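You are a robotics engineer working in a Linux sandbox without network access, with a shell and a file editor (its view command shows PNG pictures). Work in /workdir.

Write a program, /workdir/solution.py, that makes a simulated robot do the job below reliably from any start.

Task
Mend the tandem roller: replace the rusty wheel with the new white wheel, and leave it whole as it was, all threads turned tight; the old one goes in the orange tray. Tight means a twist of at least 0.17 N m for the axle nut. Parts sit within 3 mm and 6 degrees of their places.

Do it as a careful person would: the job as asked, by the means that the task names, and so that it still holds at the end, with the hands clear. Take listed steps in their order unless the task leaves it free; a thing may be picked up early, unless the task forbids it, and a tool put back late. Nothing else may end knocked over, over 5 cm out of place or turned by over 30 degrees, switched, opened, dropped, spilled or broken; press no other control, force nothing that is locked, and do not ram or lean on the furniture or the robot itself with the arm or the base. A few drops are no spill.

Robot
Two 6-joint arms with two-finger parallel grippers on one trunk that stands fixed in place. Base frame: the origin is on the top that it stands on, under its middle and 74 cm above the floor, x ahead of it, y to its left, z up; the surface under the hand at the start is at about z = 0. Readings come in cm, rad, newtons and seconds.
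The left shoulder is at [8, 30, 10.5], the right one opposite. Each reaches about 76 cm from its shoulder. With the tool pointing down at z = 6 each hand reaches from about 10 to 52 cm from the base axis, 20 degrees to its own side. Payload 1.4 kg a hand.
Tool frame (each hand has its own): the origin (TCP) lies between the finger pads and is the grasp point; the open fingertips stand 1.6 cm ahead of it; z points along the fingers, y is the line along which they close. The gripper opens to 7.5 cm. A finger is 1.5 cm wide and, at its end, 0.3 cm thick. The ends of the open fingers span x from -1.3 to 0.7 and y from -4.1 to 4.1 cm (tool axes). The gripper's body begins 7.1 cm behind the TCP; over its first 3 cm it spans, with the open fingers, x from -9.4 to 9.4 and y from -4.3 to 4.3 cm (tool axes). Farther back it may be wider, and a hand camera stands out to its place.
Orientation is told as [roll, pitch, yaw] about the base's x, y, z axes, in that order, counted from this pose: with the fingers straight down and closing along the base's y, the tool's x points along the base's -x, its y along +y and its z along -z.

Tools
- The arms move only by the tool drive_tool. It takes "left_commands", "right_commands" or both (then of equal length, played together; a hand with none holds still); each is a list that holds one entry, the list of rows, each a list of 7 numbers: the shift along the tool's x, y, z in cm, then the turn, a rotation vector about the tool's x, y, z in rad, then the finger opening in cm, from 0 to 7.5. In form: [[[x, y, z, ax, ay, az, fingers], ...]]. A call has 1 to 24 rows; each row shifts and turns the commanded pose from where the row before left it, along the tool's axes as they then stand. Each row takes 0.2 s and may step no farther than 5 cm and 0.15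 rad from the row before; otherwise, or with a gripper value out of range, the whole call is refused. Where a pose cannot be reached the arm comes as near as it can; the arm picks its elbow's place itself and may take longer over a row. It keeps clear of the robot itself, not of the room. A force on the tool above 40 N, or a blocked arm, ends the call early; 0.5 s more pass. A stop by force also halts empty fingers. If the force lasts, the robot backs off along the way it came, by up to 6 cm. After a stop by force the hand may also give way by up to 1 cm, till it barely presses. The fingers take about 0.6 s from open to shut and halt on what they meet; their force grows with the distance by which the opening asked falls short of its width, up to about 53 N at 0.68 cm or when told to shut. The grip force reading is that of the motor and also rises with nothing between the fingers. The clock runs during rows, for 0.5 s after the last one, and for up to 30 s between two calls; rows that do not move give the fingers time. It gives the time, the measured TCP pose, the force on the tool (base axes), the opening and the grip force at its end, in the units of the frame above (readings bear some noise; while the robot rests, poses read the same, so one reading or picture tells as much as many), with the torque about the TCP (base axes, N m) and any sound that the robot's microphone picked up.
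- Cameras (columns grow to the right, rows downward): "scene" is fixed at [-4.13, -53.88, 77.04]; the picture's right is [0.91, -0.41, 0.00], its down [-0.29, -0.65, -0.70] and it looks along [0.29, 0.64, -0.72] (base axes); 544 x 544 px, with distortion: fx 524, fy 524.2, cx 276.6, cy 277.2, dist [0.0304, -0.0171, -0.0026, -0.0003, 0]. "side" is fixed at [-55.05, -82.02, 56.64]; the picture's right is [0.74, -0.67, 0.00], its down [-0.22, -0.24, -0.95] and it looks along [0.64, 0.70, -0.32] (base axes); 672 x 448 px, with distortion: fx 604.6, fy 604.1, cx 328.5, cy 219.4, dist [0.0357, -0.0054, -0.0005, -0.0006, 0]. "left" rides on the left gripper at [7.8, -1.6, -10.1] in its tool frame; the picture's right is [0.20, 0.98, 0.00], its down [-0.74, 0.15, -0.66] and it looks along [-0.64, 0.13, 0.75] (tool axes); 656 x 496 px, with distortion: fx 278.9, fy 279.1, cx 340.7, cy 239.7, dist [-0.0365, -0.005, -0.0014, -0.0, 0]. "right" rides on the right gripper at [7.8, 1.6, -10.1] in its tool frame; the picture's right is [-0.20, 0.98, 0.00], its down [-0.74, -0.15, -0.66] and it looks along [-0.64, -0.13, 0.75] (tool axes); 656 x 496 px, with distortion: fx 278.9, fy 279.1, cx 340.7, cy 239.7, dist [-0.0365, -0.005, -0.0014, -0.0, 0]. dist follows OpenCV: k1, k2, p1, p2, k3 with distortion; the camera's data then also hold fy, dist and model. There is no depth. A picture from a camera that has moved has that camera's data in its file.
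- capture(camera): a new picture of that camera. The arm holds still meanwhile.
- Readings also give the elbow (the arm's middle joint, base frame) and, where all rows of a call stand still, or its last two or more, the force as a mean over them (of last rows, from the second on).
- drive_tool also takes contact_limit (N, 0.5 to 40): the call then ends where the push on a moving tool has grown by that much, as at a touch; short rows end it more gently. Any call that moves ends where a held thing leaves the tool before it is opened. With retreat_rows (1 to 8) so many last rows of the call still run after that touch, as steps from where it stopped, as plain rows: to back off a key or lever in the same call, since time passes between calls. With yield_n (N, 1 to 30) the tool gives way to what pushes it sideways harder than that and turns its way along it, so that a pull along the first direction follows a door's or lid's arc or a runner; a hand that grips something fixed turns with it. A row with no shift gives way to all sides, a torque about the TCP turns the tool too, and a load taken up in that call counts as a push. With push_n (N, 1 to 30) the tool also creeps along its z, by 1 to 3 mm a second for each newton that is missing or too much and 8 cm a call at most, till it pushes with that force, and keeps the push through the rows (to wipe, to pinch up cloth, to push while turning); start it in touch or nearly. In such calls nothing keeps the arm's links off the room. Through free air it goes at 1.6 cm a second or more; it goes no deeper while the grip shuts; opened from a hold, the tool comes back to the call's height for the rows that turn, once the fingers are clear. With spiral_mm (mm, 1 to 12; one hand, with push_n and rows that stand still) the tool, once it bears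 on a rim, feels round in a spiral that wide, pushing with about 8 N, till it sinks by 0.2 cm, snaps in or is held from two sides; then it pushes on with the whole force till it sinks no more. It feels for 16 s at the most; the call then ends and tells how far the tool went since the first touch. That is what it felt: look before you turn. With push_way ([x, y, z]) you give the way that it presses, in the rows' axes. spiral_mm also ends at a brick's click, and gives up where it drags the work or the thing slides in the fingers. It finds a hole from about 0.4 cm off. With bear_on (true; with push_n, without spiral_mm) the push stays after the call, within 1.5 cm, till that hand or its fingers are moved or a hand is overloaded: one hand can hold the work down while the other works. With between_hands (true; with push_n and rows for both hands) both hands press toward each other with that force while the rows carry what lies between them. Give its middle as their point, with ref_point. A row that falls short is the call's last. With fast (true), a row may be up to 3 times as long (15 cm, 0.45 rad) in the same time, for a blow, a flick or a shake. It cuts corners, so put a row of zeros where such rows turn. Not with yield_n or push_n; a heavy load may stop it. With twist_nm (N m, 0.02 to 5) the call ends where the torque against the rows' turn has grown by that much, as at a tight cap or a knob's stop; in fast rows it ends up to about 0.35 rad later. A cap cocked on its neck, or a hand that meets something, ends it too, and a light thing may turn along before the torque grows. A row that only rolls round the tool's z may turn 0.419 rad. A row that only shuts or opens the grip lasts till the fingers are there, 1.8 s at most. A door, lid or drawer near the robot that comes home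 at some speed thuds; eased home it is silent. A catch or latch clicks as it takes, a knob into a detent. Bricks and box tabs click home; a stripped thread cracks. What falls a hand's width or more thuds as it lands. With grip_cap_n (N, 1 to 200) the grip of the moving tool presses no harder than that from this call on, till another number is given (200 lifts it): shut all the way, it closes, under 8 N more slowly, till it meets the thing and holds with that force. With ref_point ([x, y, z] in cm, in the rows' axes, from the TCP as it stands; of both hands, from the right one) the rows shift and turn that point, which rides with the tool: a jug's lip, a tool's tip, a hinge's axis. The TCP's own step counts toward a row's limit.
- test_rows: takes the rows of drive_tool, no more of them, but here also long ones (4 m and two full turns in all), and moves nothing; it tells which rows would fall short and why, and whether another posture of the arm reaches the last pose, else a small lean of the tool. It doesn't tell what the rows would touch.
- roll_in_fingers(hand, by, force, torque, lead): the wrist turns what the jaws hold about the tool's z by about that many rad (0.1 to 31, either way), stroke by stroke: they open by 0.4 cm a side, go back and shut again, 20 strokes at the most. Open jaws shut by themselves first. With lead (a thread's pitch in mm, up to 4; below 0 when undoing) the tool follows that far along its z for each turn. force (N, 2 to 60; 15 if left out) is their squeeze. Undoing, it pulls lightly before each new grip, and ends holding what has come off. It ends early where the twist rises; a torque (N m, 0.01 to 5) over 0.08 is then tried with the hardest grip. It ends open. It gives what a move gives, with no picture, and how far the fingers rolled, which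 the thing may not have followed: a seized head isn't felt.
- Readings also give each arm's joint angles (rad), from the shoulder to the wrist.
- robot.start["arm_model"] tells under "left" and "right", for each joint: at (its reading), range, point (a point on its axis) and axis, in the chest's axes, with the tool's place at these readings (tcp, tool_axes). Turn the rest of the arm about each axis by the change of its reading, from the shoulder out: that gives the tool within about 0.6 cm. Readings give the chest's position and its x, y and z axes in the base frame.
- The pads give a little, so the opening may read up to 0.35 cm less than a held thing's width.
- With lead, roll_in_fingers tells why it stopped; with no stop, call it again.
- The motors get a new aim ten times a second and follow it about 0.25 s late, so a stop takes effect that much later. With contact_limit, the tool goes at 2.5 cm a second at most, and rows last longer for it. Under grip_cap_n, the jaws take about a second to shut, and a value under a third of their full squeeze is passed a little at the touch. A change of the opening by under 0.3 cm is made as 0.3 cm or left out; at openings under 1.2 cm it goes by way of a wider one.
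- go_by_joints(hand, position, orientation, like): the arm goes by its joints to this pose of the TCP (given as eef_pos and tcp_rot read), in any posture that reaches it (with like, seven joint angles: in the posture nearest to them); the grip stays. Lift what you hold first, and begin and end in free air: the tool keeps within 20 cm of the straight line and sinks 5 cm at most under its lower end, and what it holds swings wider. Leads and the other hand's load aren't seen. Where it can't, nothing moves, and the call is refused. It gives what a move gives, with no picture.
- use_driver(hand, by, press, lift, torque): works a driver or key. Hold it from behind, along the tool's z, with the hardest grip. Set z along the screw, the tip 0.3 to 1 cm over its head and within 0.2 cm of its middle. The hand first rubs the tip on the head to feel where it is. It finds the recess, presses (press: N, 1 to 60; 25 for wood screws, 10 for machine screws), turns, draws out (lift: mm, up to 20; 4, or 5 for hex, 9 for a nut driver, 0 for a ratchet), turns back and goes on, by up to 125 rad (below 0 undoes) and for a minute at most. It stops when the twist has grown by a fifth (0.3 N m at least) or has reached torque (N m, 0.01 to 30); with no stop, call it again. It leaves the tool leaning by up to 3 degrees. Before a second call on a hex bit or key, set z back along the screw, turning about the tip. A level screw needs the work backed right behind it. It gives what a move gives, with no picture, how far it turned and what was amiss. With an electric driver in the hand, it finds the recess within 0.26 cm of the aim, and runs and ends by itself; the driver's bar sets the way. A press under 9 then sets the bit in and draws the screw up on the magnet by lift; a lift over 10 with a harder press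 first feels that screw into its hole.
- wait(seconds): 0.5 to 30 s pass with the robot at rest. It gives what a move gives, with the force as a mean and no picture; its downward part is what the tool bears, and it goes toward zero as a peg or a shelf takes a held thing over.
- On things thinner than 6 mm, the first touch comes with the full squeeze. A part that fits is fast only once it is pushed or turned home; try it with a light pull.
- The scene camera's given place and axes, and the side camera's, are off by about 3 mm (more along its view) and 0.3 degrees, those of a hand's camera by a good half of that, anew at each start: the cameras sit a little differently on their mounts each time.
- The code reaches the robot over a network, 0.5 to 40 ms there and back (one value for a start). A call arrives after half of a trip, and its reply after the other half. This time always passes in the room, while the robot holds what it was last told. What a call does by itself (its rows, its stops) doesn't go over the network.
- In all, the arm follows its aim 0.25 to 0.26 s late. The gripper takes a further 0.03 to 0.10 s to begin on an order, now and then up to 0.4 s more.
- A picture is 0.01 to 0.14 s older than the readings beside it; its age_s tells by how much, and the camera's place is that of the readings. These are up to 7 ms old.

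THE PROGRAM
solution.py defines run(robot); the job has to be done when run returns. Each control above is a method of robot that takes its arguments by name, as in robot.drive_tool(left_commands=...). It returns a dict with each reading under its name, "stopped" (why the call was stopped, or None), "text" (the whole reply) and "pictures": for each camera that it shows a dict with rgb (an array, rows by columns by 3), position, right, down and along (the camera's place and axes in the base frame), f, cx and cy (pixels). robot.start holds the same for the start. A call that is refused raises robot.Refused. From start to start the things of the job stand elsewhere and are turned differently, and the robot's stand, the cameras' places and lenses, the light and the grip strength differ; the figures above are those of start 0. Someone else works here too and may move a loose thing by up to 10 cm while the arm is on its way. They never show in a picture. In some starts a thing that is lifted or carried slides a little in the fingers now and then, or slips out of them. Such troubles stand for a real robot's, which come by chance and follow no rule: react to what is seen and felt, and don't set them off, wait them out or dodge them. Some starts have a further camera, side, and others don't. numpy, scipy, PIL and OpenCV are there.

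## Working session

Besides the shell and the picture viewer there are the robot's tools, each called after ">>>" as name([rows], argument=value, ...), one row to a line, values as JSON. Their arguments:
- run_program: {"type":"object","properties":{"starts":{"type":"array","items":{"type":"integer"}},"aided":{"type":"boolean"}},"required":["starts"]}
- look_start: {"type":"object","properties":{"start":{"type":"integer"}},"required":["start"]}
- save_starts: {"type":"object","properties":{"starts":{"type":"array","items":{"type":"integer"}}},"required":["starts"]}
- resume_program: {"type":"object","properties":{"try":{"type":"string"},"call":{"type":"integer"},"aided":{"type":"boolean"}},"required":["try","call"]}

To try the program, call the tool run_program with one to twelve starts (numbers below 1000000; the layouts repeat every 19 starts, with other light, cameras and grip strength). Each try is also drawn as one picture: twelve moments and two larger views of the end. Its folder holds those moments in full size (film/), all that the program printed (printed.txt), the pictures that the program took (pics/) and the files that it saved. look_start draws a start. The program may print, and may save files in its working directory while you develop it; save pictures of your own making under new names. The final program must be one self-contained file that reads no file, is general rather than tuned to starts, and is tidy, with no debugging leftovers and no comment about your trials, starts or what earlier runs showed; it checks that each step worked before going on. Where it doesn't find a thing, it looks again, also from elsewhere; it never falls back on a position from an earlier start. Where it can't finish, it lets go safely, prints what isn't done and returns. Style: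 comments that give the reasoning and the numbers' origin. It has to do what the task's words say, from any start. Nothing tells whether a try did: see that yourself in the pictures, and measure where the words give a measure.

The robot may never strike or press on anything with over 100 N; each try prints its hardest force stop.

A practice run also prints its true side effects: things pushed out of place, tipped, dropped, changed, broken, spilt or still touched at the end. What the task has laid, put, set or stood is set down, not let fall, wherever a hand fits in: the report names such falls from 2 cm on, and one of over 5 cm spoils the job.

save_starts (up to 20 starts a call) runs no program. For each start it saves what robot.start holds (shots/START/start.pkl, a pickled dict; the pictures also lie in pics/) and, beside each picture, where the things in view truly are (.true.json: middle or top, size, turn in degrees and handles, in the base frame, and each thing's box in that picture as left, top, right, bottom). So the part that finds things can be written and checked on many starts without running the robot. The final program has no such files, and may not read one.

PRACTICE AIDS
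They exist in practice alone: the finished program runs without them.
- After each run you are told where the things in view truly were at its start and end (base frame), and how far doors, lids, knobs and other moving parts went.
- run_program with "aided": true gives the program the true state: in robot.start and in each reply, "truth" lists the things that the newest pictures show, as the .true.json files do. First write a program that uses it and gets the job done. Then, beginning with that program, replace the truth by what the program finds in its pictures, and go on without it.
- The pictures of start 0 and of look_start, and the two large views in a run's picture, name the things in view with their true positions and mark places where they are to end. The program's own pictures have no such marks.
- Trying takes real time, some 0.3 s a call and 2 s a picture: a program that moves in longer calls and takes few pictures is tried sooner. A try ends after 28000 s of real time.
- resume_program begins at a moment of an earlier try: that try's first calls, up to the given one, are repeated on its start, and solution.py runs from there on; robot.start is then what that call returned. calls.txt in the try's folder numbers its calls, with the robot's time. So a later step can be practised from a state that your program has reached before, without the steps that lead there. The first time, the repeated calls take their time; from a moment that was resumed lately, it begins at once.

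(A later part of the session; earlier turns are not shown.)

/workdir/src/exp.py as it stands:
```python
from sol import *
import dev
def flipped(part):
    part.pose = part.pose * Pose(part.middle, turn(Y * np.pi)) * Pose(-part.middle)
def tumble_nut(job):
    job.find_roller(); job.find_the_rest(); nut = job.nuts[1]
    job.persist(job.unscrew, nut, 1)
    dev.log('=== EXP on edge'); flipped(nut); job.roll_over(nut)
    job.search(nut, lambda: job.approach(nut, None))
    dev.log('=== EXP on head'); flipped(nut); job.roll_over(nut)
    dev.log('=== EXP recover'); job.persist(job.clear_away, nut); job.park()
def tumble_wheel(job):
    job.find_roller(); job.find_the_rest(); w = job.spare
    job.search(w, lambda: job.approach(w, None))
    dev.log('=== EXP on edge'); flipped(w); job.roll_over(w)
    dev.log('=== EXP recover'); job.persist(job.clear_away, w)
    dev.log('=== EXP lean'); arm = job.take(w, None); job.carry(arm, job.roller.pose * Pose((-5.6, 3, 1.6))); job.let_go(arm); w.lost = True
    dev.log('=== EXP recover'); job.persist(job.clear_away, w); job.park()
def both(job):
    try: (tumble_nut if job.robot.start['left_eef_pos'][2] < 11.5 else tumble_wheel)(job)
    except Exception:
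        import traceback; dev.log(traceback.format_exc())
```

```bash
cd /workdir && wc -l src/p/*.py src/dev.py src/exp.py && cat src/p/1_geometry.py src/p/2_vision.py
```

```text
   99 src/p/1_geometry.py
  274 src/p/2_vision.py
  124 src/p/3_things.py
  300 src/p/4_arm.py
  749 src/p/5_job.py
  108 src/dev.py
   22 src/exp.py
 1676 total
"""Mend a tandem roller: swap its rusty wheel for the spare white one.

The thumb nuts come off and go on the table, then the side plate; the rusty wheel goes in the tray,
the spare on its stud; plate and nuts go back, and the nuts are tightened.

The motors' readings are degrees off, while the parts fit within a millimetre or two. So the roller,
which is bolted down, serves as a gauge: each picture from a hand that shows it corrects that arm's
model, and a held part is measured in the same picture. Lengths are in cm, angles in rad.
"""
from contextlib import suppress

import cv2
import numpy as np
from scipy.spatial.transform import Rotation

X, Y, Z = np.eye(3)


class Trouble(Exception):
    """A step did not work out."""


# ---------------------------------------------------------------------------------------- geometry

def turn(vector):
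    """Rotation matrix of a rotation vector."""
    return cv2.Rodrigues(np.asarray(vector, float))[0]


def turn_vector(matrix):
    return Rotation.from_matrix(matrix).as_rotvec()


def unit(v):
    return v / np.maximum(np.linalg.norm(v, axis=-1, keepdims=True), 1e-12)


def wrap(angle):
    return (angle + np.pi) % (2 * np.pi) - np.pi


class Pose:
    """A rigid frame: position p and axes R (columns). Calling it takes points out of the frame."""

    def __init__(self, p=(0, 0, 0), R=np.eye(3)):
        self.p, self.R = np.array(p, float), np.array(R, float)

    def __mul__(self, other):
        return Pose(self.p + self.R @ other.p, self.R @ other.R)

    def __call__(self, points):
        return np.asarray(points, float) @ self.R.T + self.p

    @property
    def inv(self):
        return Pose(-self.R.T @ self.p, self.R.T)

    @property
    def yaw(self):
        """Heading of the y axis, which stays level both in a lying part and in a pitched hand."""
        return np.arctan2(-self.R[0, 1], self.R[1, 1])

    @property
    def tilt(self):
        return np.arccos(min(1.0, abs(self.R[2, 2])))

    def moved(self, shift=(0, 0, 0), spin=(0, 0, 0)):
        """Shifted, and turned about its own origin, both in the outer axes."""
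        return Pose(self.p + shift, turn(spin) @ self.R)

    def gap(self, other):
        """The shift and spin that lead from this pose to the other."""
        return np.r_[other.p - self.p, turn_vector(other.R @ self.R.T)]

    def apart(self, other):
        """Distance as seen from above."""
        return np.hypot(*(other.p - self.p)[:2])


def level(p, yaw=0.0):
    return Pose(p, turn(Z * yaw))


class Solid:
    """An upright prism: a rectangle round (x, y), grown by a radius, up to a height."""

    def __init__(self, x=0.0, y=0.0, half=(0, 0), radius=0.0, top=0.0):
        self.middle, self.half, self.radius, self.top = np.array([x, y]), np.array(half), radius, top

    def distance(self, points):
        """Level distance from the wall, below 0 inside."""
        d = np.abs(points[..., :2] - self.middle) - self.half
        return np.linalg.norm(np.maximum(d, 0), axis=-1) + np.minimum(d.max(-1), 0) - self.radius


def grid(xs, ys, z=0.0):
    return np.stack(np.broadcast_arrays(xs[:, None], ys[None, :], z), -1)


# ------------------------------------------------------------------------------------------ seeing

STEP = 0.25  # cell of the plan view: about one pixel of the fixed cameras
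TABLE = grid(np.arange(0, 58, STEP), np.arange(-44, 48, STEP))  # what either hand can reach

# How the colour changes across an edge, going outward, as weights of red, green and blue.
LIGHTER = np.ones(3) / 3
BLUER = np.array([-0.5, 0.0, 0.5])
GREYER = np.array([-0.4, 0.0, 0.6])  # zero on the tan table, lit or shaded; below zero on brass and orange
REDDER = np.array([1.0, 0.0, 0.0])  # both rust and white stand out from black in red
ANYHOW = np.zeros(3)  # shiny steel may be lighter or darker than what is next to it


class View:
    """A picture with its camera. free marks the pixels that show the room, not the hand itself."""

    def __init__(self, picture):
        self.rgb = cv2.GaussianBlur(picture["rgb"].astype(np.float32), (0, 0), 0.6)  # against grain
        u, _, vt = np.linalg.svd(np.array([picture[k] for k in ("right", "down", "along")]).T)
        self.pose = Pose(picture["position"], u @ vt)
        self.f = np.array([picture["f"], picture.get("fy", picture["f"])])
        self.c = np.array([picture["cx"], picture["cy"]]) - 0.5  # OpenCV counts from a pixel's middle
        self.dist = np.array(picture.get("dist", np.zeros(5)), float)
        self.whole = np.pad(np.ones(np.array(self.rgb.shape[:2]) - 6, np.uint8), 3)
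        self.free = self.whole.copy()
        self.table = None  # the bare table's colour in this camera

    def pixels(self, points):
        """Pixels of points in the camera's frame. The clips keep the lens polynomial from folding back."""
        depth = np.maximum(points[..., 2], 1e-3)
        x, y = np.clip(points[..., 0] / depth, -2, 2), np.clip(points[..., 1] / depth, -2, 2)
        k1, k2, p1, p2, k3 = self.dist[:5]
        r = x * x + y * y
        s = np.minimum(r, 3.0)
        g = 1 + s * (k1 + s * (k2 + s * k3))
        return self.c + self.f * np.stack([x * g + 2 * p1 * x * y + p2 * (r + 2 * x * x),
                                           y * g + 2 * p2 * x * y + p1 * (r + 2 * y * y)], -1)

    def project(self, points):
        return self.pixels(self.pose.inv(points))

    @staticmethod
    def sample(image, uv):
        flat = uv.reshape(len(uv), -1, 2).astype(np.float32)
        out = cv2.remap(image, flat, None, cv2.INTER_LINEAR, borderMode=cv2.BORDER_CONSTANT)
        return out.reshape(uv.shape[:-1] + image.shape[2:])

    def sees(self, uv):
        return self.sample(self.free, uv) > 0

    def blank(self, points, rim=7):
        """Leaves out the pixels covered by the hull of points in the camera's frame."""
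        hull = cv2.convexHull(self.pixels(points).round().astype(np.int32))
        cv2.fillConvexPoly(self.free, hull, 0)
        cv2.polylines(self.free, [hull], True, 0, rim)

    def usual_colour(self, points):
        uv = self.project(points)
        seen = self.sees(uv)
        return np.median(self.sample(self.rgb, uv)[seen], 0) if seen.sum() > 20 else None

    def colours(self, points):
        """What is seen at points, as a mask for each colour, and which points are seen at all.

        Colours are log ratios to the table's, which cancels the light and the camera's cast. Each limit
        lies about midway between the table and the stuff: steel and white are 0.25 bluer, the base is 0.9
        darker, the clamps are 1.0 bluer, brass and orange 0.4 to 1.0 less blue, orange and rust 0.35 less green.
        """
        uv = self.project(points)
        ratio = np.log((self.sample(self.rgb, uv) + 3) / (self.table + 3))
        light, blue, green = ratio.mean(-1), ratio[..., 2] - ratio[..., 0], ratio[..., 1] - ratio[..., 0]
        return {"dark": (light < -0.5) & (blue > 0.0),
                "steel": (light > -0.55) & (blue > 0.11) & (blue < 0.55),
                "white": (light > -0.15) & (blue > 0.08) & (blue < 0.55),
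                "blue": blue > 0.55,
                "brass": (blue < -0.22) & (green > 0.33 * blue),
                "orange": (blue < -0.55) & (green < -0.27),
                "rust": (blue > -0.7) & (green < -0.17) & (light < -0.25),
                "table": (np.abs(blue + 0.02) < 0.13) & (np.abs(green) < 0.1) & (light > -0.9)}, self.sees(uv)


def sightings(view, thing, height):
    """Where the thing may stand on a surface of that height: poses, the likeliest first.

    The picture is redrawn from above. The thing's marks (a colour that is, or is not, in a band along some
    walls) are matched at each place and heading, and their shares multiplied, which asks for all of them.
    A thing that has been lost may lie anyhow, so then a patch of its colour will do.
    """
    masks, seen = view.colours(TABLE + Z * (height + thing.face))
    around = ("table", True) if height == 0 and not thing.lost else (thing.marks[0][0], False)
    marks = thing.marks[:1 if thing.lost else None] + [(*around, thing.solids[:1], 0.8, 0.8 + thing.yard)]
    matches = [np.where(seen, masks[colour] == wanted, 0.45).astype(np.float32)  # what is hidden is in doubt
               for colour, wanted, *_ in marks]
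    cells = int((thing.extent + thing.yard + 1) / STEP)
    reach = np.arange(-cells, cells + 1) * STEP
    best, heading = np.zeros(seen.shape), np.zeros(seen.shape)
    for yaw in [0.0] if thing.round else np.arange(-np.pi / 2, np.pi / 2, np.pi / 36):
        local, score = level((0, 0, 0), yaw).inv(grid(reach, reach)), 1.0
        for match, (_, _, solids, near, far) in zip(matches, marks):
            distance = np.min([solid.distance(local) for solid in solids], 0)
            band = ((distance > near) & (distance < far)).astype(np.float32)
            score = score * cv2.filter2D(match, -1, band / band.sum())
        heading, best = np.where(score > best, yaw, heading), np.maximum(score, best)
    poses = []
    while best.max() > thing.least and len(poses) < 5:
        cell = np.unravel_index(best.argmax(), best.shape)
        poses.append(level(TABLE[cell] + Z * height, heading[cell]))
        poses[-1].score = best.max()
        best[np.linalg.norm(TABLE - TABLE[cell], axis=-1) < thing.extent + 1] = 0
    return poses


def likeness(view, thing, pose):
    """How much of what is seen of the thing's face has its colour, if it lies at pose."""
    colour, _, solids, near, far = thing.marks[0]
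    reach = np.arange(-thing.extent, thing.extent, STEP)
    points = grid(reach, reach, thing.face)
    distance = solids[0].distance(points)
    masks, seen = view.colours(pose(points))
    seen &= (distance > near) & (distance < far)
    return (masks[colour] & seen).sum() / max(seen.sum(), 10)


def edges(points, tangents, outwards, change):
    """Edge samples as rows of 12: place, tangent, outward way, change of colour."""
    return np.hstack([np.broadcast_to(a, np.shape(points)) for a in (points, tangents, outwards, change)])


def line(a, b, outward, change, step=0.4):
    a, b = np.array(a, float), np.array(b, float)
    n = max(1, round(np.linalg.norm(b - a) / step))
    return edges(a + np.outer((np.arange(n) + 0.5) / n, b - a), unit(b - a), outward, change)


def circle(centre, radius, change, count):
    angles = np.arange(count) * 2 * np.pi / count
    out = np.c_[np.cos(angles), np.sin(angles), 0 * angles]
    return edges(np.array(centre) + radius * out, np.cross(Z, out), out, change)


def box_outline(low, high, eye, change, step=0.4, corner=0.2):
    """A box's silhouette: the foot of the walls that face the eye, the top of the others."""
    rows = []
    for axis in (0, 1):
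        for side, wall in ((-1, low[axis]), (1, high[axis])):
            a, b = np.array(low) + corner, np.array(high) - corner
            a[axis] = b[axis] = wall
            a[2] = b[2] = low[2] if (eye[axis] - wall) * side > 0 else high[2]
            rows.append(line(a, b, side * np.eye(3)[axis], change, step))
    return np.vstack(rows)


def facing(rows, eye):
    return ((eye - rows[:, :3]) * rows[:, 6:9]).sum(1) > 0


def unhidden(rows, eye, boxes):
    """The rows whose line of sight passes through none of the boxes."""
    points, keep = rows[:, :3], np.ones(len(rows), bool)
    way = eye - points + 1e-9
    for low, high in boxes:
        a, b = (np.array(low) - points) / way, (np.array(high) - points) / way
        enter, leave = np.minimum(a, b).max(1), np.maximum(a, b).min(1)
        keep &= (enter > leave) | (leave < 0)
    return rows[keep]


def lay(view, rows, pose):
    """Pixels and outward normals of edge samples; pose is the thing's in the camera's frame."""
    uv, ahead, outside = (view.pixels(pose(rows[:, :3] + 0.01 * d)) for d in (0, rows[:, 3:6], rows[:, 6:9]))
    normal = unit(ahead - uv)[:, ::-1] * (1, -1)
    return uv, normal * np.where(((outside - uv) * normal).sum(1) < 0, -1, 1)[:, None]


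def seek(view, uv, normal, change, reach):
    """Looks up to reach pixels along each normal for the steepest fitting edge, near ones preferred."""
    steps = np.arange(-reach - 1, reach + 1.1, 0.5)
    across = np.array([-1.2, 0, 1.2])[:, None] * (normal[:, ::-1] * (1, -1))[:, None, None]
    probes = uv[:, None, None] + steps[:, None, None] * normal[:, None, None] + across
    profile = view.sample(view.rgb, probes).mean(2)
    rise = profile[:, 2:] - profile[:, :-2]
    slope = np.where(change.any(1)[:, None], (rise * change[:, None]).sum(2), np.abs(rise).mean(2))
    slope[~view.sees(probes[:, 1:-1, 1])] = 0
    a, b, c, steps = slope[:, :-2], slope[:, 1:-1], slope[:, 2:], steps[2:-2]
    merit = np.where((b >= a) & (b >= c), b, 0) / (1 + (steps / reach) ** 2)
    i, k = np.arange(len(uv)), merit.argmax(1)
    a, b, c = a[i, k], b[i, k], c[i, k]
    offset = steps[k] + 0.25 * (a - c) / np.minimum(a - 2 * b + c, -1e-6)  # a parabola's peak
    return offset, (merit[i, k] > 0) & (b > 2.0)  # 2 grey levels a pixel is above the grain


class Fit:
    """Lays an outline onto a picture's edges, coarse to fine, by robust least squares.

    place(x) gives the thing's pose in the camera's frame, spread how far each x may be from 0. The result
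    is x, with the count and share of the outline's visible samples that lie on an edge.
    """

    def __init__(self, view, outline, place, spread, reaches, start=None):
        prior = np.array(spread, float) ** -2
        x = np.zeros(len(prior)) if start is None else np.array(start, float)
        for reach in reaches:
            rows = outline(place(x).inv.p)
            uv, normal = lay(view, rows, place(x))
            seen = view.sees(uv) if len(rows) else np.zeros(0, bool)
            self.count, self.share = 0, 0.0
            if seen.sum() < 6:
                break
            rows, uv, normal = rows[seen], uv[seen], normal[seen]
            offset, found = seek(view, uv, normal, rows[:, 9:], reach)
            goal = uv + offset[:, None] * normal

            def miss(values):
                return ((view.pixels(place(values)(rows[:, :3])) - goal) * normal).sum(1)

            slope = np.stack([miss(x + 1e-4 * d) - miss(x) for d in np.eye(len(x))], 1) / 1e-4
            for scale in reach * np.array([0.5, 0.3, 0.2, 0.2]):
                r = miss(x)
                weight = found / (1 + (r / scale) ** 2) ** 2 / (2 * scale) ** 2
                x = x - np.linalg.solve(slope.T @ (weight[:, None] * slope) + np.diag(prior),
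                                        slope.T @ (weight * r) + prior * x)
            # The outlines are true to about 0.05 cm, which counts in close pictures.
            good = found & (np.abs(miss(x)) < max(0.7, 0.055 * view.f[0] / np.linalg.norm(place(x).p)))
            self.count, self.share = int(good.sum()), float(good.mean())
            self.dbg = (goal, miss(x), found, rows, normal)
        self.x = x


def fit_thing(view, thing, guess, spread, axes=np.eye(3), reaches=(10, 6, 4, 3, 2, 2)):
    """Fits the thing near the guess; spread holds three shifts and three spins in the given axes."""
    def pose(x):
        return guess.moved(axes @ x[:3], axes @ x[3:])

    camera = view.pose.inv
    fit = Fit(view, thing.outline, lambda x: camera * pose(x), spread, reaches)
    fit.pose = pose(fit.x)
    return fit


def tumbles(view, thing, guess):
    """Poses in which the thing, leaning, on edge or on its head, would cover the pixels that it does at guess."""
    middle = guess(thing.middle)
    sight = (view.pose.p - middle) / (view.pose.p - middle)[2]
    return [Pose(middle + sight * rise, turn(turn(Z * heading) @ X * tilt) @ guess.R) * Pose(-thing.middle)
            for tilt, rise in thing.tumbles for heading in np.arange(8 if tilt < 3 else 1) * np.pi / 4]


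def fit_camera(view, roller, lost):
    """The camera's true pose from the roller's outline. A lost camera may be 6 degrees and 2 cm off."""
    def place(x):
        return view.pose.moved(x[:3], x[3:]).inv * roller.pose

    starts = [np.zeros(6)]
    if lost:
        # 45 pixels are 9 degrees. Try shifts and rolls of the whole outline, and start from the best.
        rows = roller.outline(place(starts[0]).inv.p)
        soft = cv2.GaussianBlur(view.rgb, (0, 0), 2.0)
        shifts = grid(*[np.arange(-45, 46, 3.0)] * 2)[..., :2].reshape(-1, 2)
        ranked = []
        for roll in np.radians([-6, -3, 0, 3, 6]):
            uv, normal = lay(view, rows, place(np.r_[0, 0, 0, view.pose.R[:, 2] * roll]))
            at = uv[:, None] + shifts
            step = view.sample(soft, at + 3 * normal[:, None]) - view.sample(soft, at - 3 * normal[:, None])
            score = (np.clip((step * rows[:, None, 9:]).sum(2), -20, 20) * view.sees(at)).sum(0)
            du, dv = shifts[score.argmax()] / view.f
            ranked.append((score.max(), np.r_[0, 0, 0, view.pose.R @ (dv, -du, roll)]))
        starts += [x for _, x in sorted(ranked, key=lambda pair: -pair[0])[:3]]
    spread = [1.5] * 3 + [0.08] * 3 if lost else [0.25] * 3 + [0.012] * 3
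    fit = max((Fit(view, roller.outline, place, spread, (12, 8, 5, 3, 2, 2), x) for x in starts),
              key=lambda fit: fit.count)
    fit.pose = view.pose.moved(fit.x[:3], fit.x[3:])
    return fit
```

```bash
cd /workdir && cat src/p/3_things.py
```

```text
# -------------------------------------------------------------------------------------- the things
# All sizes are the parts' own, measured in close pictures. A thing's origin lies in its underside.

STUD_Y = 3.6  # the studs stand at y = -3.6 and 3.6 in the roller's frame
STUD_TOP = 4.55
WHEEL_SEAT, PLATE_SEAT, NUT_SEAT = 1.6, 3.3, 3.6  # heights of the mounted parts' undersides
THREAD_START = 4.2  # a loose nut sinks to here over the stud's plain tip
LEAD = 0.1  # M6


class Thing:
    pose = None
    lost = False  # it has fallen or gone, so pose is only a guess
    middle, tumbles = np.zeros(3), []  # the ways in which it may lie after a fall: (tilt, rise of its middle)
    round = False
    yard = 0.8  # width of the band round it that must look like its ground
    least = 0.35  # the score from which a sighting is worth a closer look


class Stand(Thing):
    """The robot's own trunk and the feet of its arms."""
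    name, pose = "stand", Pose()
    solids = [Solid(radius=6.5, top=9), Solid(radius=4.5, top=99)] + [
        solid for y in (-30, 30) for solid in (Solid(5, y, (3.5, 10), top=0.6), Solid(6, y, radius=4.5, top=14))]


class Roller(Thing):
    """The fixed part: black base, back plate with spacers and studs, blue clamps."""
    name, face, extent, least = "roller", 1.5, 13.5, 0.15
    base = Solid(0.5, 0, (5, 12.5), top=1.3)
    clamps = [Solid(0.7, y, (0.9, 1.5), top=2.4) for y in (-10.7, 10.7)]
    solids = [base, Solid(0.7, 0, (2.1, 10.2), top=1.5)] + clamps + [
        solid for side in (-1, 1) for solid in (Solid(0.7, side * 7.8, (2.1, 0.7), top=PLATE_SEAT),
                                                Solid(0, side * STUD_Y, radius=0.3, top=STUD_TOP))]
    marks = [("dark", True, [base], -1.6, -0.2), ("blue", True, clamps, -9, 0)]

    def outline(self, eye):
        """Only edges that stay the same while the roller is taken apart."""
        clamps = [(np.array([-0.2, y - 1.49, 1.7]), np.array([1.58, y + 1.49, 1.95])) for y in (-10.72, 10.72)]
        mounted = [((-1.6, -8.7, 1.6), (3.0, 8.7, 3.7)), ((2.3, -1.8, 3.0), (3.0, 1.8, 5.0)),
                   ((-2.5, -6.1, 1.6), (2.5, 6.1, 3.3)), ((-1.3, -4.9, 3.6), (1.3, 4.9, 5.0))]
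        back = box_outline((-1.39, -10.19, 1.4), (2.77, 10.19, 1.5), eye, -LIGHTER, 0.25)
        grey = np.vstack([box_outline((-4.5, -12.49, 0.1), (5.43, 12.49, 1.13), eye, LIGHTER, 0.5),
                          back[np.abs(back[:, 1]) > 8.7]])
        grey = unhidden(grey, eye, [(low - (0.2, 0.2, 0.5), high + (0.2, 0.2, 0.1)) for low, high in clamps])
        return unhidden(np.vstack([grey] + [box_outline(*clamp, eye, -BLUER, 0.3) for clamp in clamps]), eye, mounted)

    def seat(self, side, height):
        return self.pose * Pose((0, side * STUD_Y, height))


class Tray(Thing):
    name, face, extent, yard, floor = "orange tray", 1.5, 9.6, 3.0, 0.4
    solids = [Solid(half=(7.5, 6), top=floor)] + [
        solid for side in (-1, 1) for solid in (Solid(side * 7.25, 0, (0.25, 6), top=3),
                                                Solid(0, side * 5.75, (7.5, 0.25), top=3))]
    marks = [("orange", True, solids[:1], -3, -0.3)]

    def outline(self, eye):
        return box_outline((-7.5, -6.0, 0.0), (7.5, 6.0, 3.0), eye, GREYER, 0.5, 1.0)

    def seat(self):
        return level((*self.pose.p[:2], self.floor))

    def holds(self, pose):
        return self.pose is not None and self.solids[0].distance(self.pose.inv(pose.p)) < -2 and pose.p[2] < 1


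class Nut(Thing):
    """width is what the fingers close on, tips where their ends go, play how far they open beyond it."""
    name, face, extent, round = "axle nut", 1.0, 1.2, True
    width, tips, play = 2.4, (0, 0, 0.3), 1.4
    pitch = 0.0  # of the hand that turns it
    solids = [Solid(radius=1.2, top=1.3)]
    marks = [("brass", True, solids, -9, -0.2)]
    middle, tumbles = Z * 0.85, [(0.45, 0.2), (np.pi / 2, 0.35), (np.pi, -0.4)]
    hull = np.vstack([circle((0, 0, z), radius, ANYHOW, 12)[:, :3] for z, radius in ((0, 0.7), (0.39, 1.2), (1.3, 1.2))])

    def outline(self, eye):
        """The knurl, midway between its crests and roots, stands on a narrow collar 0.4 cm high."""
        near, far, end = (1.3, 0.39, 1.3) if eye[2] > 0.85 else (0.39, 1.3, 0.0)
        rim = circle((0, 0, far), 1.165, GREYER, 40)
        rim[~facing(rim, eye), 2] = near
        return np.vstack([rim, circle((0, 0, end), 0.325, ANYHOW, 16)])


class Wheel(Thing):
    face, extent, round = 1.6, 2.4, True
    width, tips, play = 4.8, (0, 0, 0.2), 1.5
    solids = [Solid(radius=2.4, top=1.6)]
    middle, tumbles = Z * 0.8, [(0.3, 0.6), (0.7, 1.2), (np.pi / 2, 1.6)]
    hull = np.vstack([circle((0, 0, z), radius, ANYHOW, 16)[:, :3] for z, radius in ((0, 1.2), (0, 2.4), (1.6, 2.4))])

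    def __init__(self, colour):
        self.colour, self.name = colour, {"white": "new white wheel", "rust": "rusty wheel"}[colour]
        self.marks = [(colour, True, self.solids, -1.1, -0.3), (colour, False, self.solids, -9, -1.45)]

    def outline(self, eye):
        """The face toward the eye, with its rim and the bearing's black seal; from the side, the other rim too."""
        near = 1.6 * (eye[2] > 0.8)
        rings = [(2.39, ANYHOW, 48), (1.04, REDDER, 24), (0.76, -REDDER, 16)]
        other = circle((0, 0, 1.6 - near), *rings[0])
        other = other[facing(other, eye) & (abs(unit(eye)[2]) < 0.5)]
        return np.vstack([circle((0, 0, near), *ring) for ring in rings] + [other])


class Plate(Thing):
    """The side plate, held by its upright tab. Its origin is midway between its holes."""
    name, face, extent = "side plate", 0.3, 9.0
    width, tips, play = 0.38, (2.61, 0, 0.5), 1.8
    solids = [Solid(0.7, 0, (2.1, 8.5), top=0.3), Solid(2.61, 0, (0.19, 1.7), top=1.6)]
    marks = [("steel", True, solids[:1], -9, -0.3)]
    middle, tumbles = X * 0.7, [(0.15, 0.5), (0.4, 0.8)]
    hull = grid(np.linspace(-1.4, 2.8, 4), np.linspace(-8.5, 8.5, 13)).reshape(-1, 3)

    def outline(self, eye):
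        above = eye * Z + (0.7, 0, 0)  # from here only upper edges are seen
        face = np.vstack([box_outline((-1.4, -8.5, 0.3), (2.8, 8.5, 0.3), above, ANYHOW, 0.35, 0.5)]
                         + [circle((0, y, 0.3), 0.37, ANYHOW, 14) for y in (-STUD_Y, STUD_Y)])
        tab = (2.42, -1.7, 1.6), (2.8, 1.7, 1.6)
        return np.vstack([unhidden(face, eye, [((2.35, -1.8, 0.0), (2.9, 1.8, 1.7))]),
                          box_outline(*tab, above, ANYHOW, 0.3, 0.05)])
```

```bash
cd /workdir && cat src/p/4_arm.py
```

```text
# ---------------------------------------------------------------------------------------- the arms

DOWN = np.diag([-1.0, 1.0, -1.0])  # the tool's axes at roll, pitch and yaw 0
TIPS = 1.6  # the fingertips ahead of the TCP
# Friction holds each joint still until its aim is this far off (rad); measured as the lag of slow moves.
STICK = np.array([6.0, 18.0, 17.0, 9.5, 9.0, 10.0]) / 1000
# Points on one finger, a wedge with a flat front and a sloping back; y counts from its inner face.
FINGER = np.array([(0.56, 0, 1.6), (0.56, 0.35, 1.6), (-0.6, 0, 1.6), (-0.6, 0.35, 1.6), (-1.2, 0.45, 0.9),
                   (-1.9, 0.5, 0.1), (-2.6, 0.6, -0.7), (-3.4, 0.8, -1.6), (-4.2, 1.0, -2.5), (0.56, 0.55, 0.3),
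                   (0.56, 0.8, -1.3), (0.56, 2.5, -6.2), (0.56, 2.5, -8), (0.56, 0.3, -8), (-4.6, 0.2, -6),
                   (-4.6, 2.5, -6)])
BODY = grid(np.array([-9.4, 0, 9.4]), np.array([-4.3, 0, 4.3]), -7.1).reshape(-1, 3)


def pointing_down(yaw, pitch=0.0):
    return turn(Z * yaw) @ turn(Y * pitch) @ DOWN


def fingers(width):
    return [(FINGER + Y * width / 2) * (1, side, 1) for side in (-1, 1)]


def finger_outline(width):
    """The dark fingers' edges as the hand's own camera sees them."""
    rows = []
    for side in (-1, 1):
        def at(x, y, z):
            return x, side * (width / 2 + y), z
        rows += [line(at(0.56, 0.342, 1.2), at(0.563, 0.713, -0.9), side * Y, LIGHTER, 0.2),
                 line(at(0.59, 0.985, -1.8), at(0.597, 2.232, -4.8), side * Y, LIGHTER, 0.25),
                 line(at(-0.86, -0.011, 1.2), at(-4.178, 0.168, -2.5), -side * Y, LIGHTER, 0.35),
                 line(at(0.56, 0.08, 1.474), at(0.56, 0.2, 1.474), Z, LIGHTER, 0.04)]
    return np.vstack(rows)


class Arm:
    """Moves a hand to true poses.

    q are the motors' angles and aim the angles that they are told; the rows sent are the steps between
    the tool poses of successive aims. The true pose is that of q plus each joint's offset.
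    """

    def __init__(self, robot, side):
        self.robot, self.side = robot, side
        model, chest = robot.start["arm_model"][side], np.array(robot.start["chest position"])
        self.used = [i for i, axis in enumerate(model["axis"]) if np.any(axis)]
        self.rest, self.limits, self.pivots, axes = (np.array(model[key])[self.used]
                                                     for key in ("at", "range", "point", "axis"))
        self.pivots, self.axes = self.pivots + chest, unit(axes)
        u, _, vt = np.linalg.svd(np.array(model["tool_axes"]).T)
        self.tool = Pose(np.array(model["tcp"]) + chest, u @ vt)
        self.offsets, self.shift, self.trim, self.fixes = np.zeros(6), np.zeros(3), np.zeros(6), []
        self.mount, self.table = None, None  # the camera's pose in the hand, and how it sees the table
        self.part, self.held = None, None  # what the hand holds, and its pose in the hand
        self.opening = self.told = 7.5
        self.goal, self.mishaps = None, []  # where it was last sent, and the like for moves that ended badly
        self.read(robot.start)
        self.aim = self.q
        self.lag = np.array([-STICK, STICK])  # how far short of its aim each joint rests after going down, up
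        self.home = self.pose

    # The model.

    def chain(self, q):
        """The tool's pose at these angles, its Jacobian, and where the joints are."""
        link, pivots, axes = Pose(), [], []
        for pivot, axis, angle in zip(self.pivots, self.axes, q - self.rest):
            pivots.append(link(pivot))
            axes.append(link.R @ axis)
            R = turn(axis * angle)
            link = link * Pose(pivot - R @ pivot, R)
        tool = link * self.tool
        return tool, np.vstack([np.cross(axes, tool.p - pivots).T, np.transpose(axes)]), pivots

    def solve(self, goal, q):
        for _ in range(25):
            tool, jacobian, _ = self.chain(q)
            gap = tool.gap(goal)
            if np.abs(gap).max() < 2e-4:
                return q
            step = np.linalg.lstsq(jacobian, gap, rcond=None)[0]
            q = q + step * min(1.0, 0.5 / np.abs(step).max())
        return None

    def bearing(self, point):
        return np.arctan2(*(point - self.pivots[0])[1::-1])

    def joints_for(self, goal):
        """The motors' angles, elbow up, that truly put the tool at goal, or None."""
        bearing = self.bearing(goal.p)
        seed = np.array([bearing * self.axes[0, 2], 0.5, 1.4, 1.25, 1.57,
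                         wrap(goal.yaw - bearing) * np.sign(self.axes[5, 2])])
        q = self.solve(goal.moved(-self.trim[:3], -self.trim[3:]), seed)
        return None if q is None else q - self.offsets

    def spare(self, q):
        return -1.0 if q is None else min((q - self.limits[:, 0]).min(), (self.limits[:, 1] - q).min())

    def room(self, goal):
        """How far the joint nearest to its end would be from it at goal; below 0 if out of reach.

        The hand, 19 cm long, must also keep off its own arm's foot, the trunk and the other arm; there 30 cm
        count as one rad.
        """
        across = -goal.p[1] * np.sign(self.pivots[0][1])
        gaps = np.hypot(*(goal.p - self.pivots[0])[:2]) - 14, np.hypot(*goal.p[:2]) - 10, goal.p[0] - 5, 15 - across
        return min(self.spare(self.joints_for(goal)), min(gaps) / 30)

    def posture(self, goal):
        """Like joints_for, but where the wrist cannot bend far enough the hand leans outward."""
        outward = turn(Z * self.bearing(goal.p)) @ -Y
        for least in (0.02, -0.05):  # the second round lets an arm that stands at a joint's end get away
            for lean in np.arange(0, 0.7, 0.03):
                q = self.joints_for(goal.moved(spin=lean * outward))
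                if self.spare(q) > least:
                    return q
        raise Trouble(f"the {self.side} hand cannot reach {goal.p.round()}")

    def read(self, reply):
        self.reply = reply
        self.read_pose = Pose(reply[self.side + "_eef_pos"],
                              Rotation.from_euler("xyz", reply[self.side + "_tcp_rot"]).as_matrix() @ DOWN)
        angles = np.array(reply[self.side + "_joint angles"])[self.used]
        q = self.solve(self.read_pose, angles)  # the pose is given with more digits than the angles
        self.q = angles if q is None else q
        self.width = reply[self.side + "_gripper_width"]
        self.torque = reply[self.side + "_wrist_torque"][2]

    @property
    def pose(self):
        return self.chain(self.q + self.offsets)[0].moved(self.trim[:3], self.trim[3:])

    def fix(self, true_pose):
        """Takes in a pose seen by the camera.

        The offsets (some 0.03 rad) and the roller's misplacement by the fixed camera (some 0.6 cm) are
        fitted to the last sightings; trim is the rest, mostly backlash, so that the newest holds exactly.
        """
        self.fixes = self.fixes[-24:] + [(self.q, true_pose)]
        weight = 1 / np.array([0.12] * 3 + [0.005] * 3)
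        prior = 1 / np.array([0.03] * 6 + [0.6, 0.6, 0.1])
        for _ in range(2):
            rows, gaps = [np.diag(prior)], [-prior * np.r_[self.offsets, self.shift]]
            for q, seen in self.fixes:
                tool, jacobian, _ = self.chain(q + self.offsets)
                rows.append(weight[:, None] * np.hstack([jacobian, np.eye(6, 3)]))
                gaps.append(weight * tool.moved(self.shift).gap(seen))
            step = np.linalg.lstsq(np.vstack(rows), np.concatenate(gaps), rcond=None)[0]
            self.offsets, self.shift = self.offsets + step[:6], self.shift + step[6:]
        self.trim = self.chain(self.q + self.offsets)[0].gap(true_pose)

    # Moving.

    def send(self, aims, free=True, **options):
        """Sets the fingers to self.opening, then plays the aims. Gives the reason of a stop, or None.

        Each free move tells the lag of the joints that slid, which changes with posture and load.
        """
        steps = [(np.clip(aim, self.limits[:, 0] + 0.01, self.limits[:, 1] - 0.01), self.opening) for aim in aims]
        if self.opening > self.told < self.width - 0.15:  # no more push before letting go, or the hand jumps
            steps = [(self.q, self.told), (self.q, self.opening)] + steps
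        elif self.opening != self.told or not steps:
            steps = [(self.aim, self.opening)] + steps
        rows, tool, before = [], self.chain(self.aim)[0], self.q
        for aim, opening in steps:
            step, tool = tool.inv * self.chain(aim)[0], self.chain(aim)[0]
            rows.append([round(float(value), 9) for value in (*step.p, *turn_vector(step.R), opening)])
        try:
            self.read(self.robot.drive_tool(**{self.side + "_commands": [rows]}, fast=True, **options))
        except self.robot.Refused as refusal:
            raise Trouble(f"a move of the {self.side} hand was refused: {refusal}") from None
        self.aim, self.told = steps[-1]
        stop, short = self.reply["stopped"], "out of reach" in self.reply["text"]
        if stop or short:
            self.anchor()
        elif free:
            for lag, way in zip(self.lag, (-1, 1)):
                share = (self.aim - self.q) / (way * STICK)
                slid = ((self.q - before) * way > 0.004) & (share > 0.3) & (share < 1.8)
                lag += 0.4 * slid * (self.aim - self.q - lag)
        if short:
            raise Trouble(f"a move of the {self.side} hand fell short")
        return stop

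    def anchor(self):
        """After a call that was cut short the aim is unknown; a move by the joints to where the arm is sets it."""
        position, orientation, like = (self.reply[self.side + key] for key in ("_eef_pos", "_tcp_rot", "_joint angles"))
        self.aim = self.q
        with suppress(self.robot.Refused):
            self.read(self.robot.go_by_joints(hand=self.side, position=position, orientation=orientation, like=like))

    def aims_along(self, poses):
        """Aims through the poses, each joint led by its friction in the way that it goes."""
        path = [self.q]
        for q in map(self.posture, poses):  # extra steps keep the rows short where the posture changes much
            path += list(np.linspace(path[-1], q, int(np.abs(q - path[-1]).max() / 0.33) + 2)[1:])
        aims, lead = [], np.clip(self.aim - self.q, *self.lag)
        for a, b in zip(path, path[1:]):
            lead = np.clip(lead + 6 * (b - a), *self.lag)
            aims.append(b + lead)
        return aims + aims[-1:]  # a last row at rest lets the arm catch up

    def between(self, here, goal, step):
        """Poses on the straight line, turning the way round that the last joint allows."""
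        change = self.posture(goal) - self.posture(here)
        swing = change[5] * np.sign(self.axes[5, 2]) + change[0] * self.axes[0, 2]
        lean = turn_vector(goal.R @ (turn(Z * swing) @ here.R).T)
        # 0.1 rad a row leaves room for the lead within the limit of 0.15.
        n = int(max(np.linalg.norm(goal.p - here.p) / step, (abs(swing) + np.linalg.norm(lean)) / 0.1)) + 1
        return [Pose(here.p + s * (goal.p - here.p), turn(s * lean) @ turn(s * swing * Z) @ here.R)
                for s in np.arange(1, n + 1) / n]

    def follow(self, poses, free=True):
        aims = self.aims_along(poses)
        for i in range(0, len(aims), 22):  # a call takes 24 rows, and the fingers may need two
            stop = self.send(aims[i:i + 22], free and i + 22 >= len(aims))
            if stop:
                raise Trouble(f"the {self.side} hand {stop}")

    def travel(self, goal, step=1.0, free=True):
        self.follow(self.between(self.pose, goal, step), free)

    def settle(self, goal, point=(0, 0, TIPS), within=(0.07, 0.12, 0.015, 0.03), tries=10):
        """Nudges the joints until that point of the hand is within (sideways, height, lean, twist) of goal.

        A joint that breaks loose jumps by about a fifth of STICK, so each nudge moves as few as will do
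        and leaves the others resting well inside their friction. Gives the miss in units of within.
        """
        allowed = np.array(within)[[0, 0, 1, 2, 2, 3]]
        boost = np.zeros(6)
        for attempt in range(tries + 1):
            here = self.pose
            gap = (here * Pose(point)).gap(goal * Pose(point)) / allowed
            miss = max(np.hypot(*gap[:2]), abs(gap[2]), np.hypot(*gap[3:5]), abs(gap[5]))
            if miss < 1 or attempt == tries or np.abs(gap * allowed / (1.5, 1.5, 1.5, 0.3, 0.3, 0.6)).max() > 1:
                return miss  # the last: too far off for a nudge
            jacobian = self.chain(self.q + self.offsets)[1]
            jacobian[:3] += np.cross(jacobian[3:].T, here.R @ point).T
            jacobian = jacobian / allowed[:, None]
            scatter = ((jacobian * STICK * 0.2) ** 2).sum(0) + 0.02
            choices = []
            for choice in range(1, 64):
                some, move = (choice >> np.arange(6)) & 1 > 0, np.zeros(6)
                move[some] = np.linalg.lstsq(jacobian[:, some], gap, rcond=None)[0]
                choices.append((((jacobian @ move - gap) ** 2).sum() + scatter[some].sum(), move))
            move = min(choices, key=lambda pair: pair[0])[1]
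            way, before = np.sign(move), self.q
            boost *= way * boost > 0
            resting = np.clip(self.aim - self.q, *(0.6 * self.lag))
            moving = move + 0.9 * np.where(way < 0, *self.lag) + boost
            if self.send([self.q + np.where(way == 0, resting, moving)]):
                return np.inf
            stuck = (self.q - before) * way < np.minimum(0.0015, 0.5 * np.abs(move))
            boost = np.where(stuck, boost + way * 0.12 * STICK, 0)

    def roll(self, start, centre, by, rise=0.0, pull=0.0, free=False, **options):
        """Swings the hand from the pose start round the upright through centre, rising as it goes.

        pull lifts the aim by so much more at the end. Gives the reason of a stop, or None.
        """
        n = int(abs(by) / 0.25) + 1  # a whole stroke then fits in one call
        poses = [Pose(centre + Z * s * rise, turn(Z * s * by)) * start.moved(-centre) for s in np.arange(1, n + 1) / n]
        aims = self.aims_along(poses + [poses[-1].moved(Z * pull)] * 2 * bool(pull))
        for k in range(n - 1):  # the wrist's motors trail the others' by about a third of a row
            aims[k] = aims[k] + (aims[k + 1] - aims[k]) * (0, 0, 0, 0.3, 0.3, 0.3)
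        return self.send(aims, free, **options)

    def grips(self, part):
        """The pads give by up to 0.35 cm, but by little on the thin tab."""
        return max(part.width - 0.4, part.width / 2) < self.width < part.width + 0.2

    def jaws(self, opening):
        self.opening = opening
        self.send([], free=False)

    # Looking.

    def links(self):
        """The arm as sets of points whose hulls hold it: links 7 cm thick, and the hand."""
        cube = np.vstack([grid(*[np.array([-3.5, 3.5])] * 2, z).reshape(-1, 3) for z in (-3.5, 3.5)])
        joints = self.chain(self.q + self.offsets)[2] + [self.pose(-9 * Z)]
        return [np.vstack([a + cube, b + cube]) for a, b in zip(joints, joints[1:])] + [
            self.pose(points) for points in (*fingers(self.width), np.vstack([BODY, BODY - 6 * Z]))]

    def capture(self):
        view = View(self.robot.capture(camera=self.side)["pictures"][self.side])
        if self.mount is None:
            # The camera sits some millimetres off its given place; the fingers in its picture tell how.
            given = self.read_pose.inv * view.pose
            fit = Fit(view, lambda eye: finger_outline(self.width), lambda x: given.moved(x).inv,
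                      [0.3] * 3, (10, 6, 4, 3, 2))
            self.mount = given.moved(fit.x) if fit.share > 0.5 else given
            self.cal = (fit.x, fit.share)
        view.pose, view.table = self.pose * self.mount, self.table
        for finger in fingers(self.width):
            view.blank(self.mount.inv(finger))
        view.free[int(view.pixels(self.mount.inv((0, 0, -5.0)))[1]):] = 0  # the gripper's body
        return view
```

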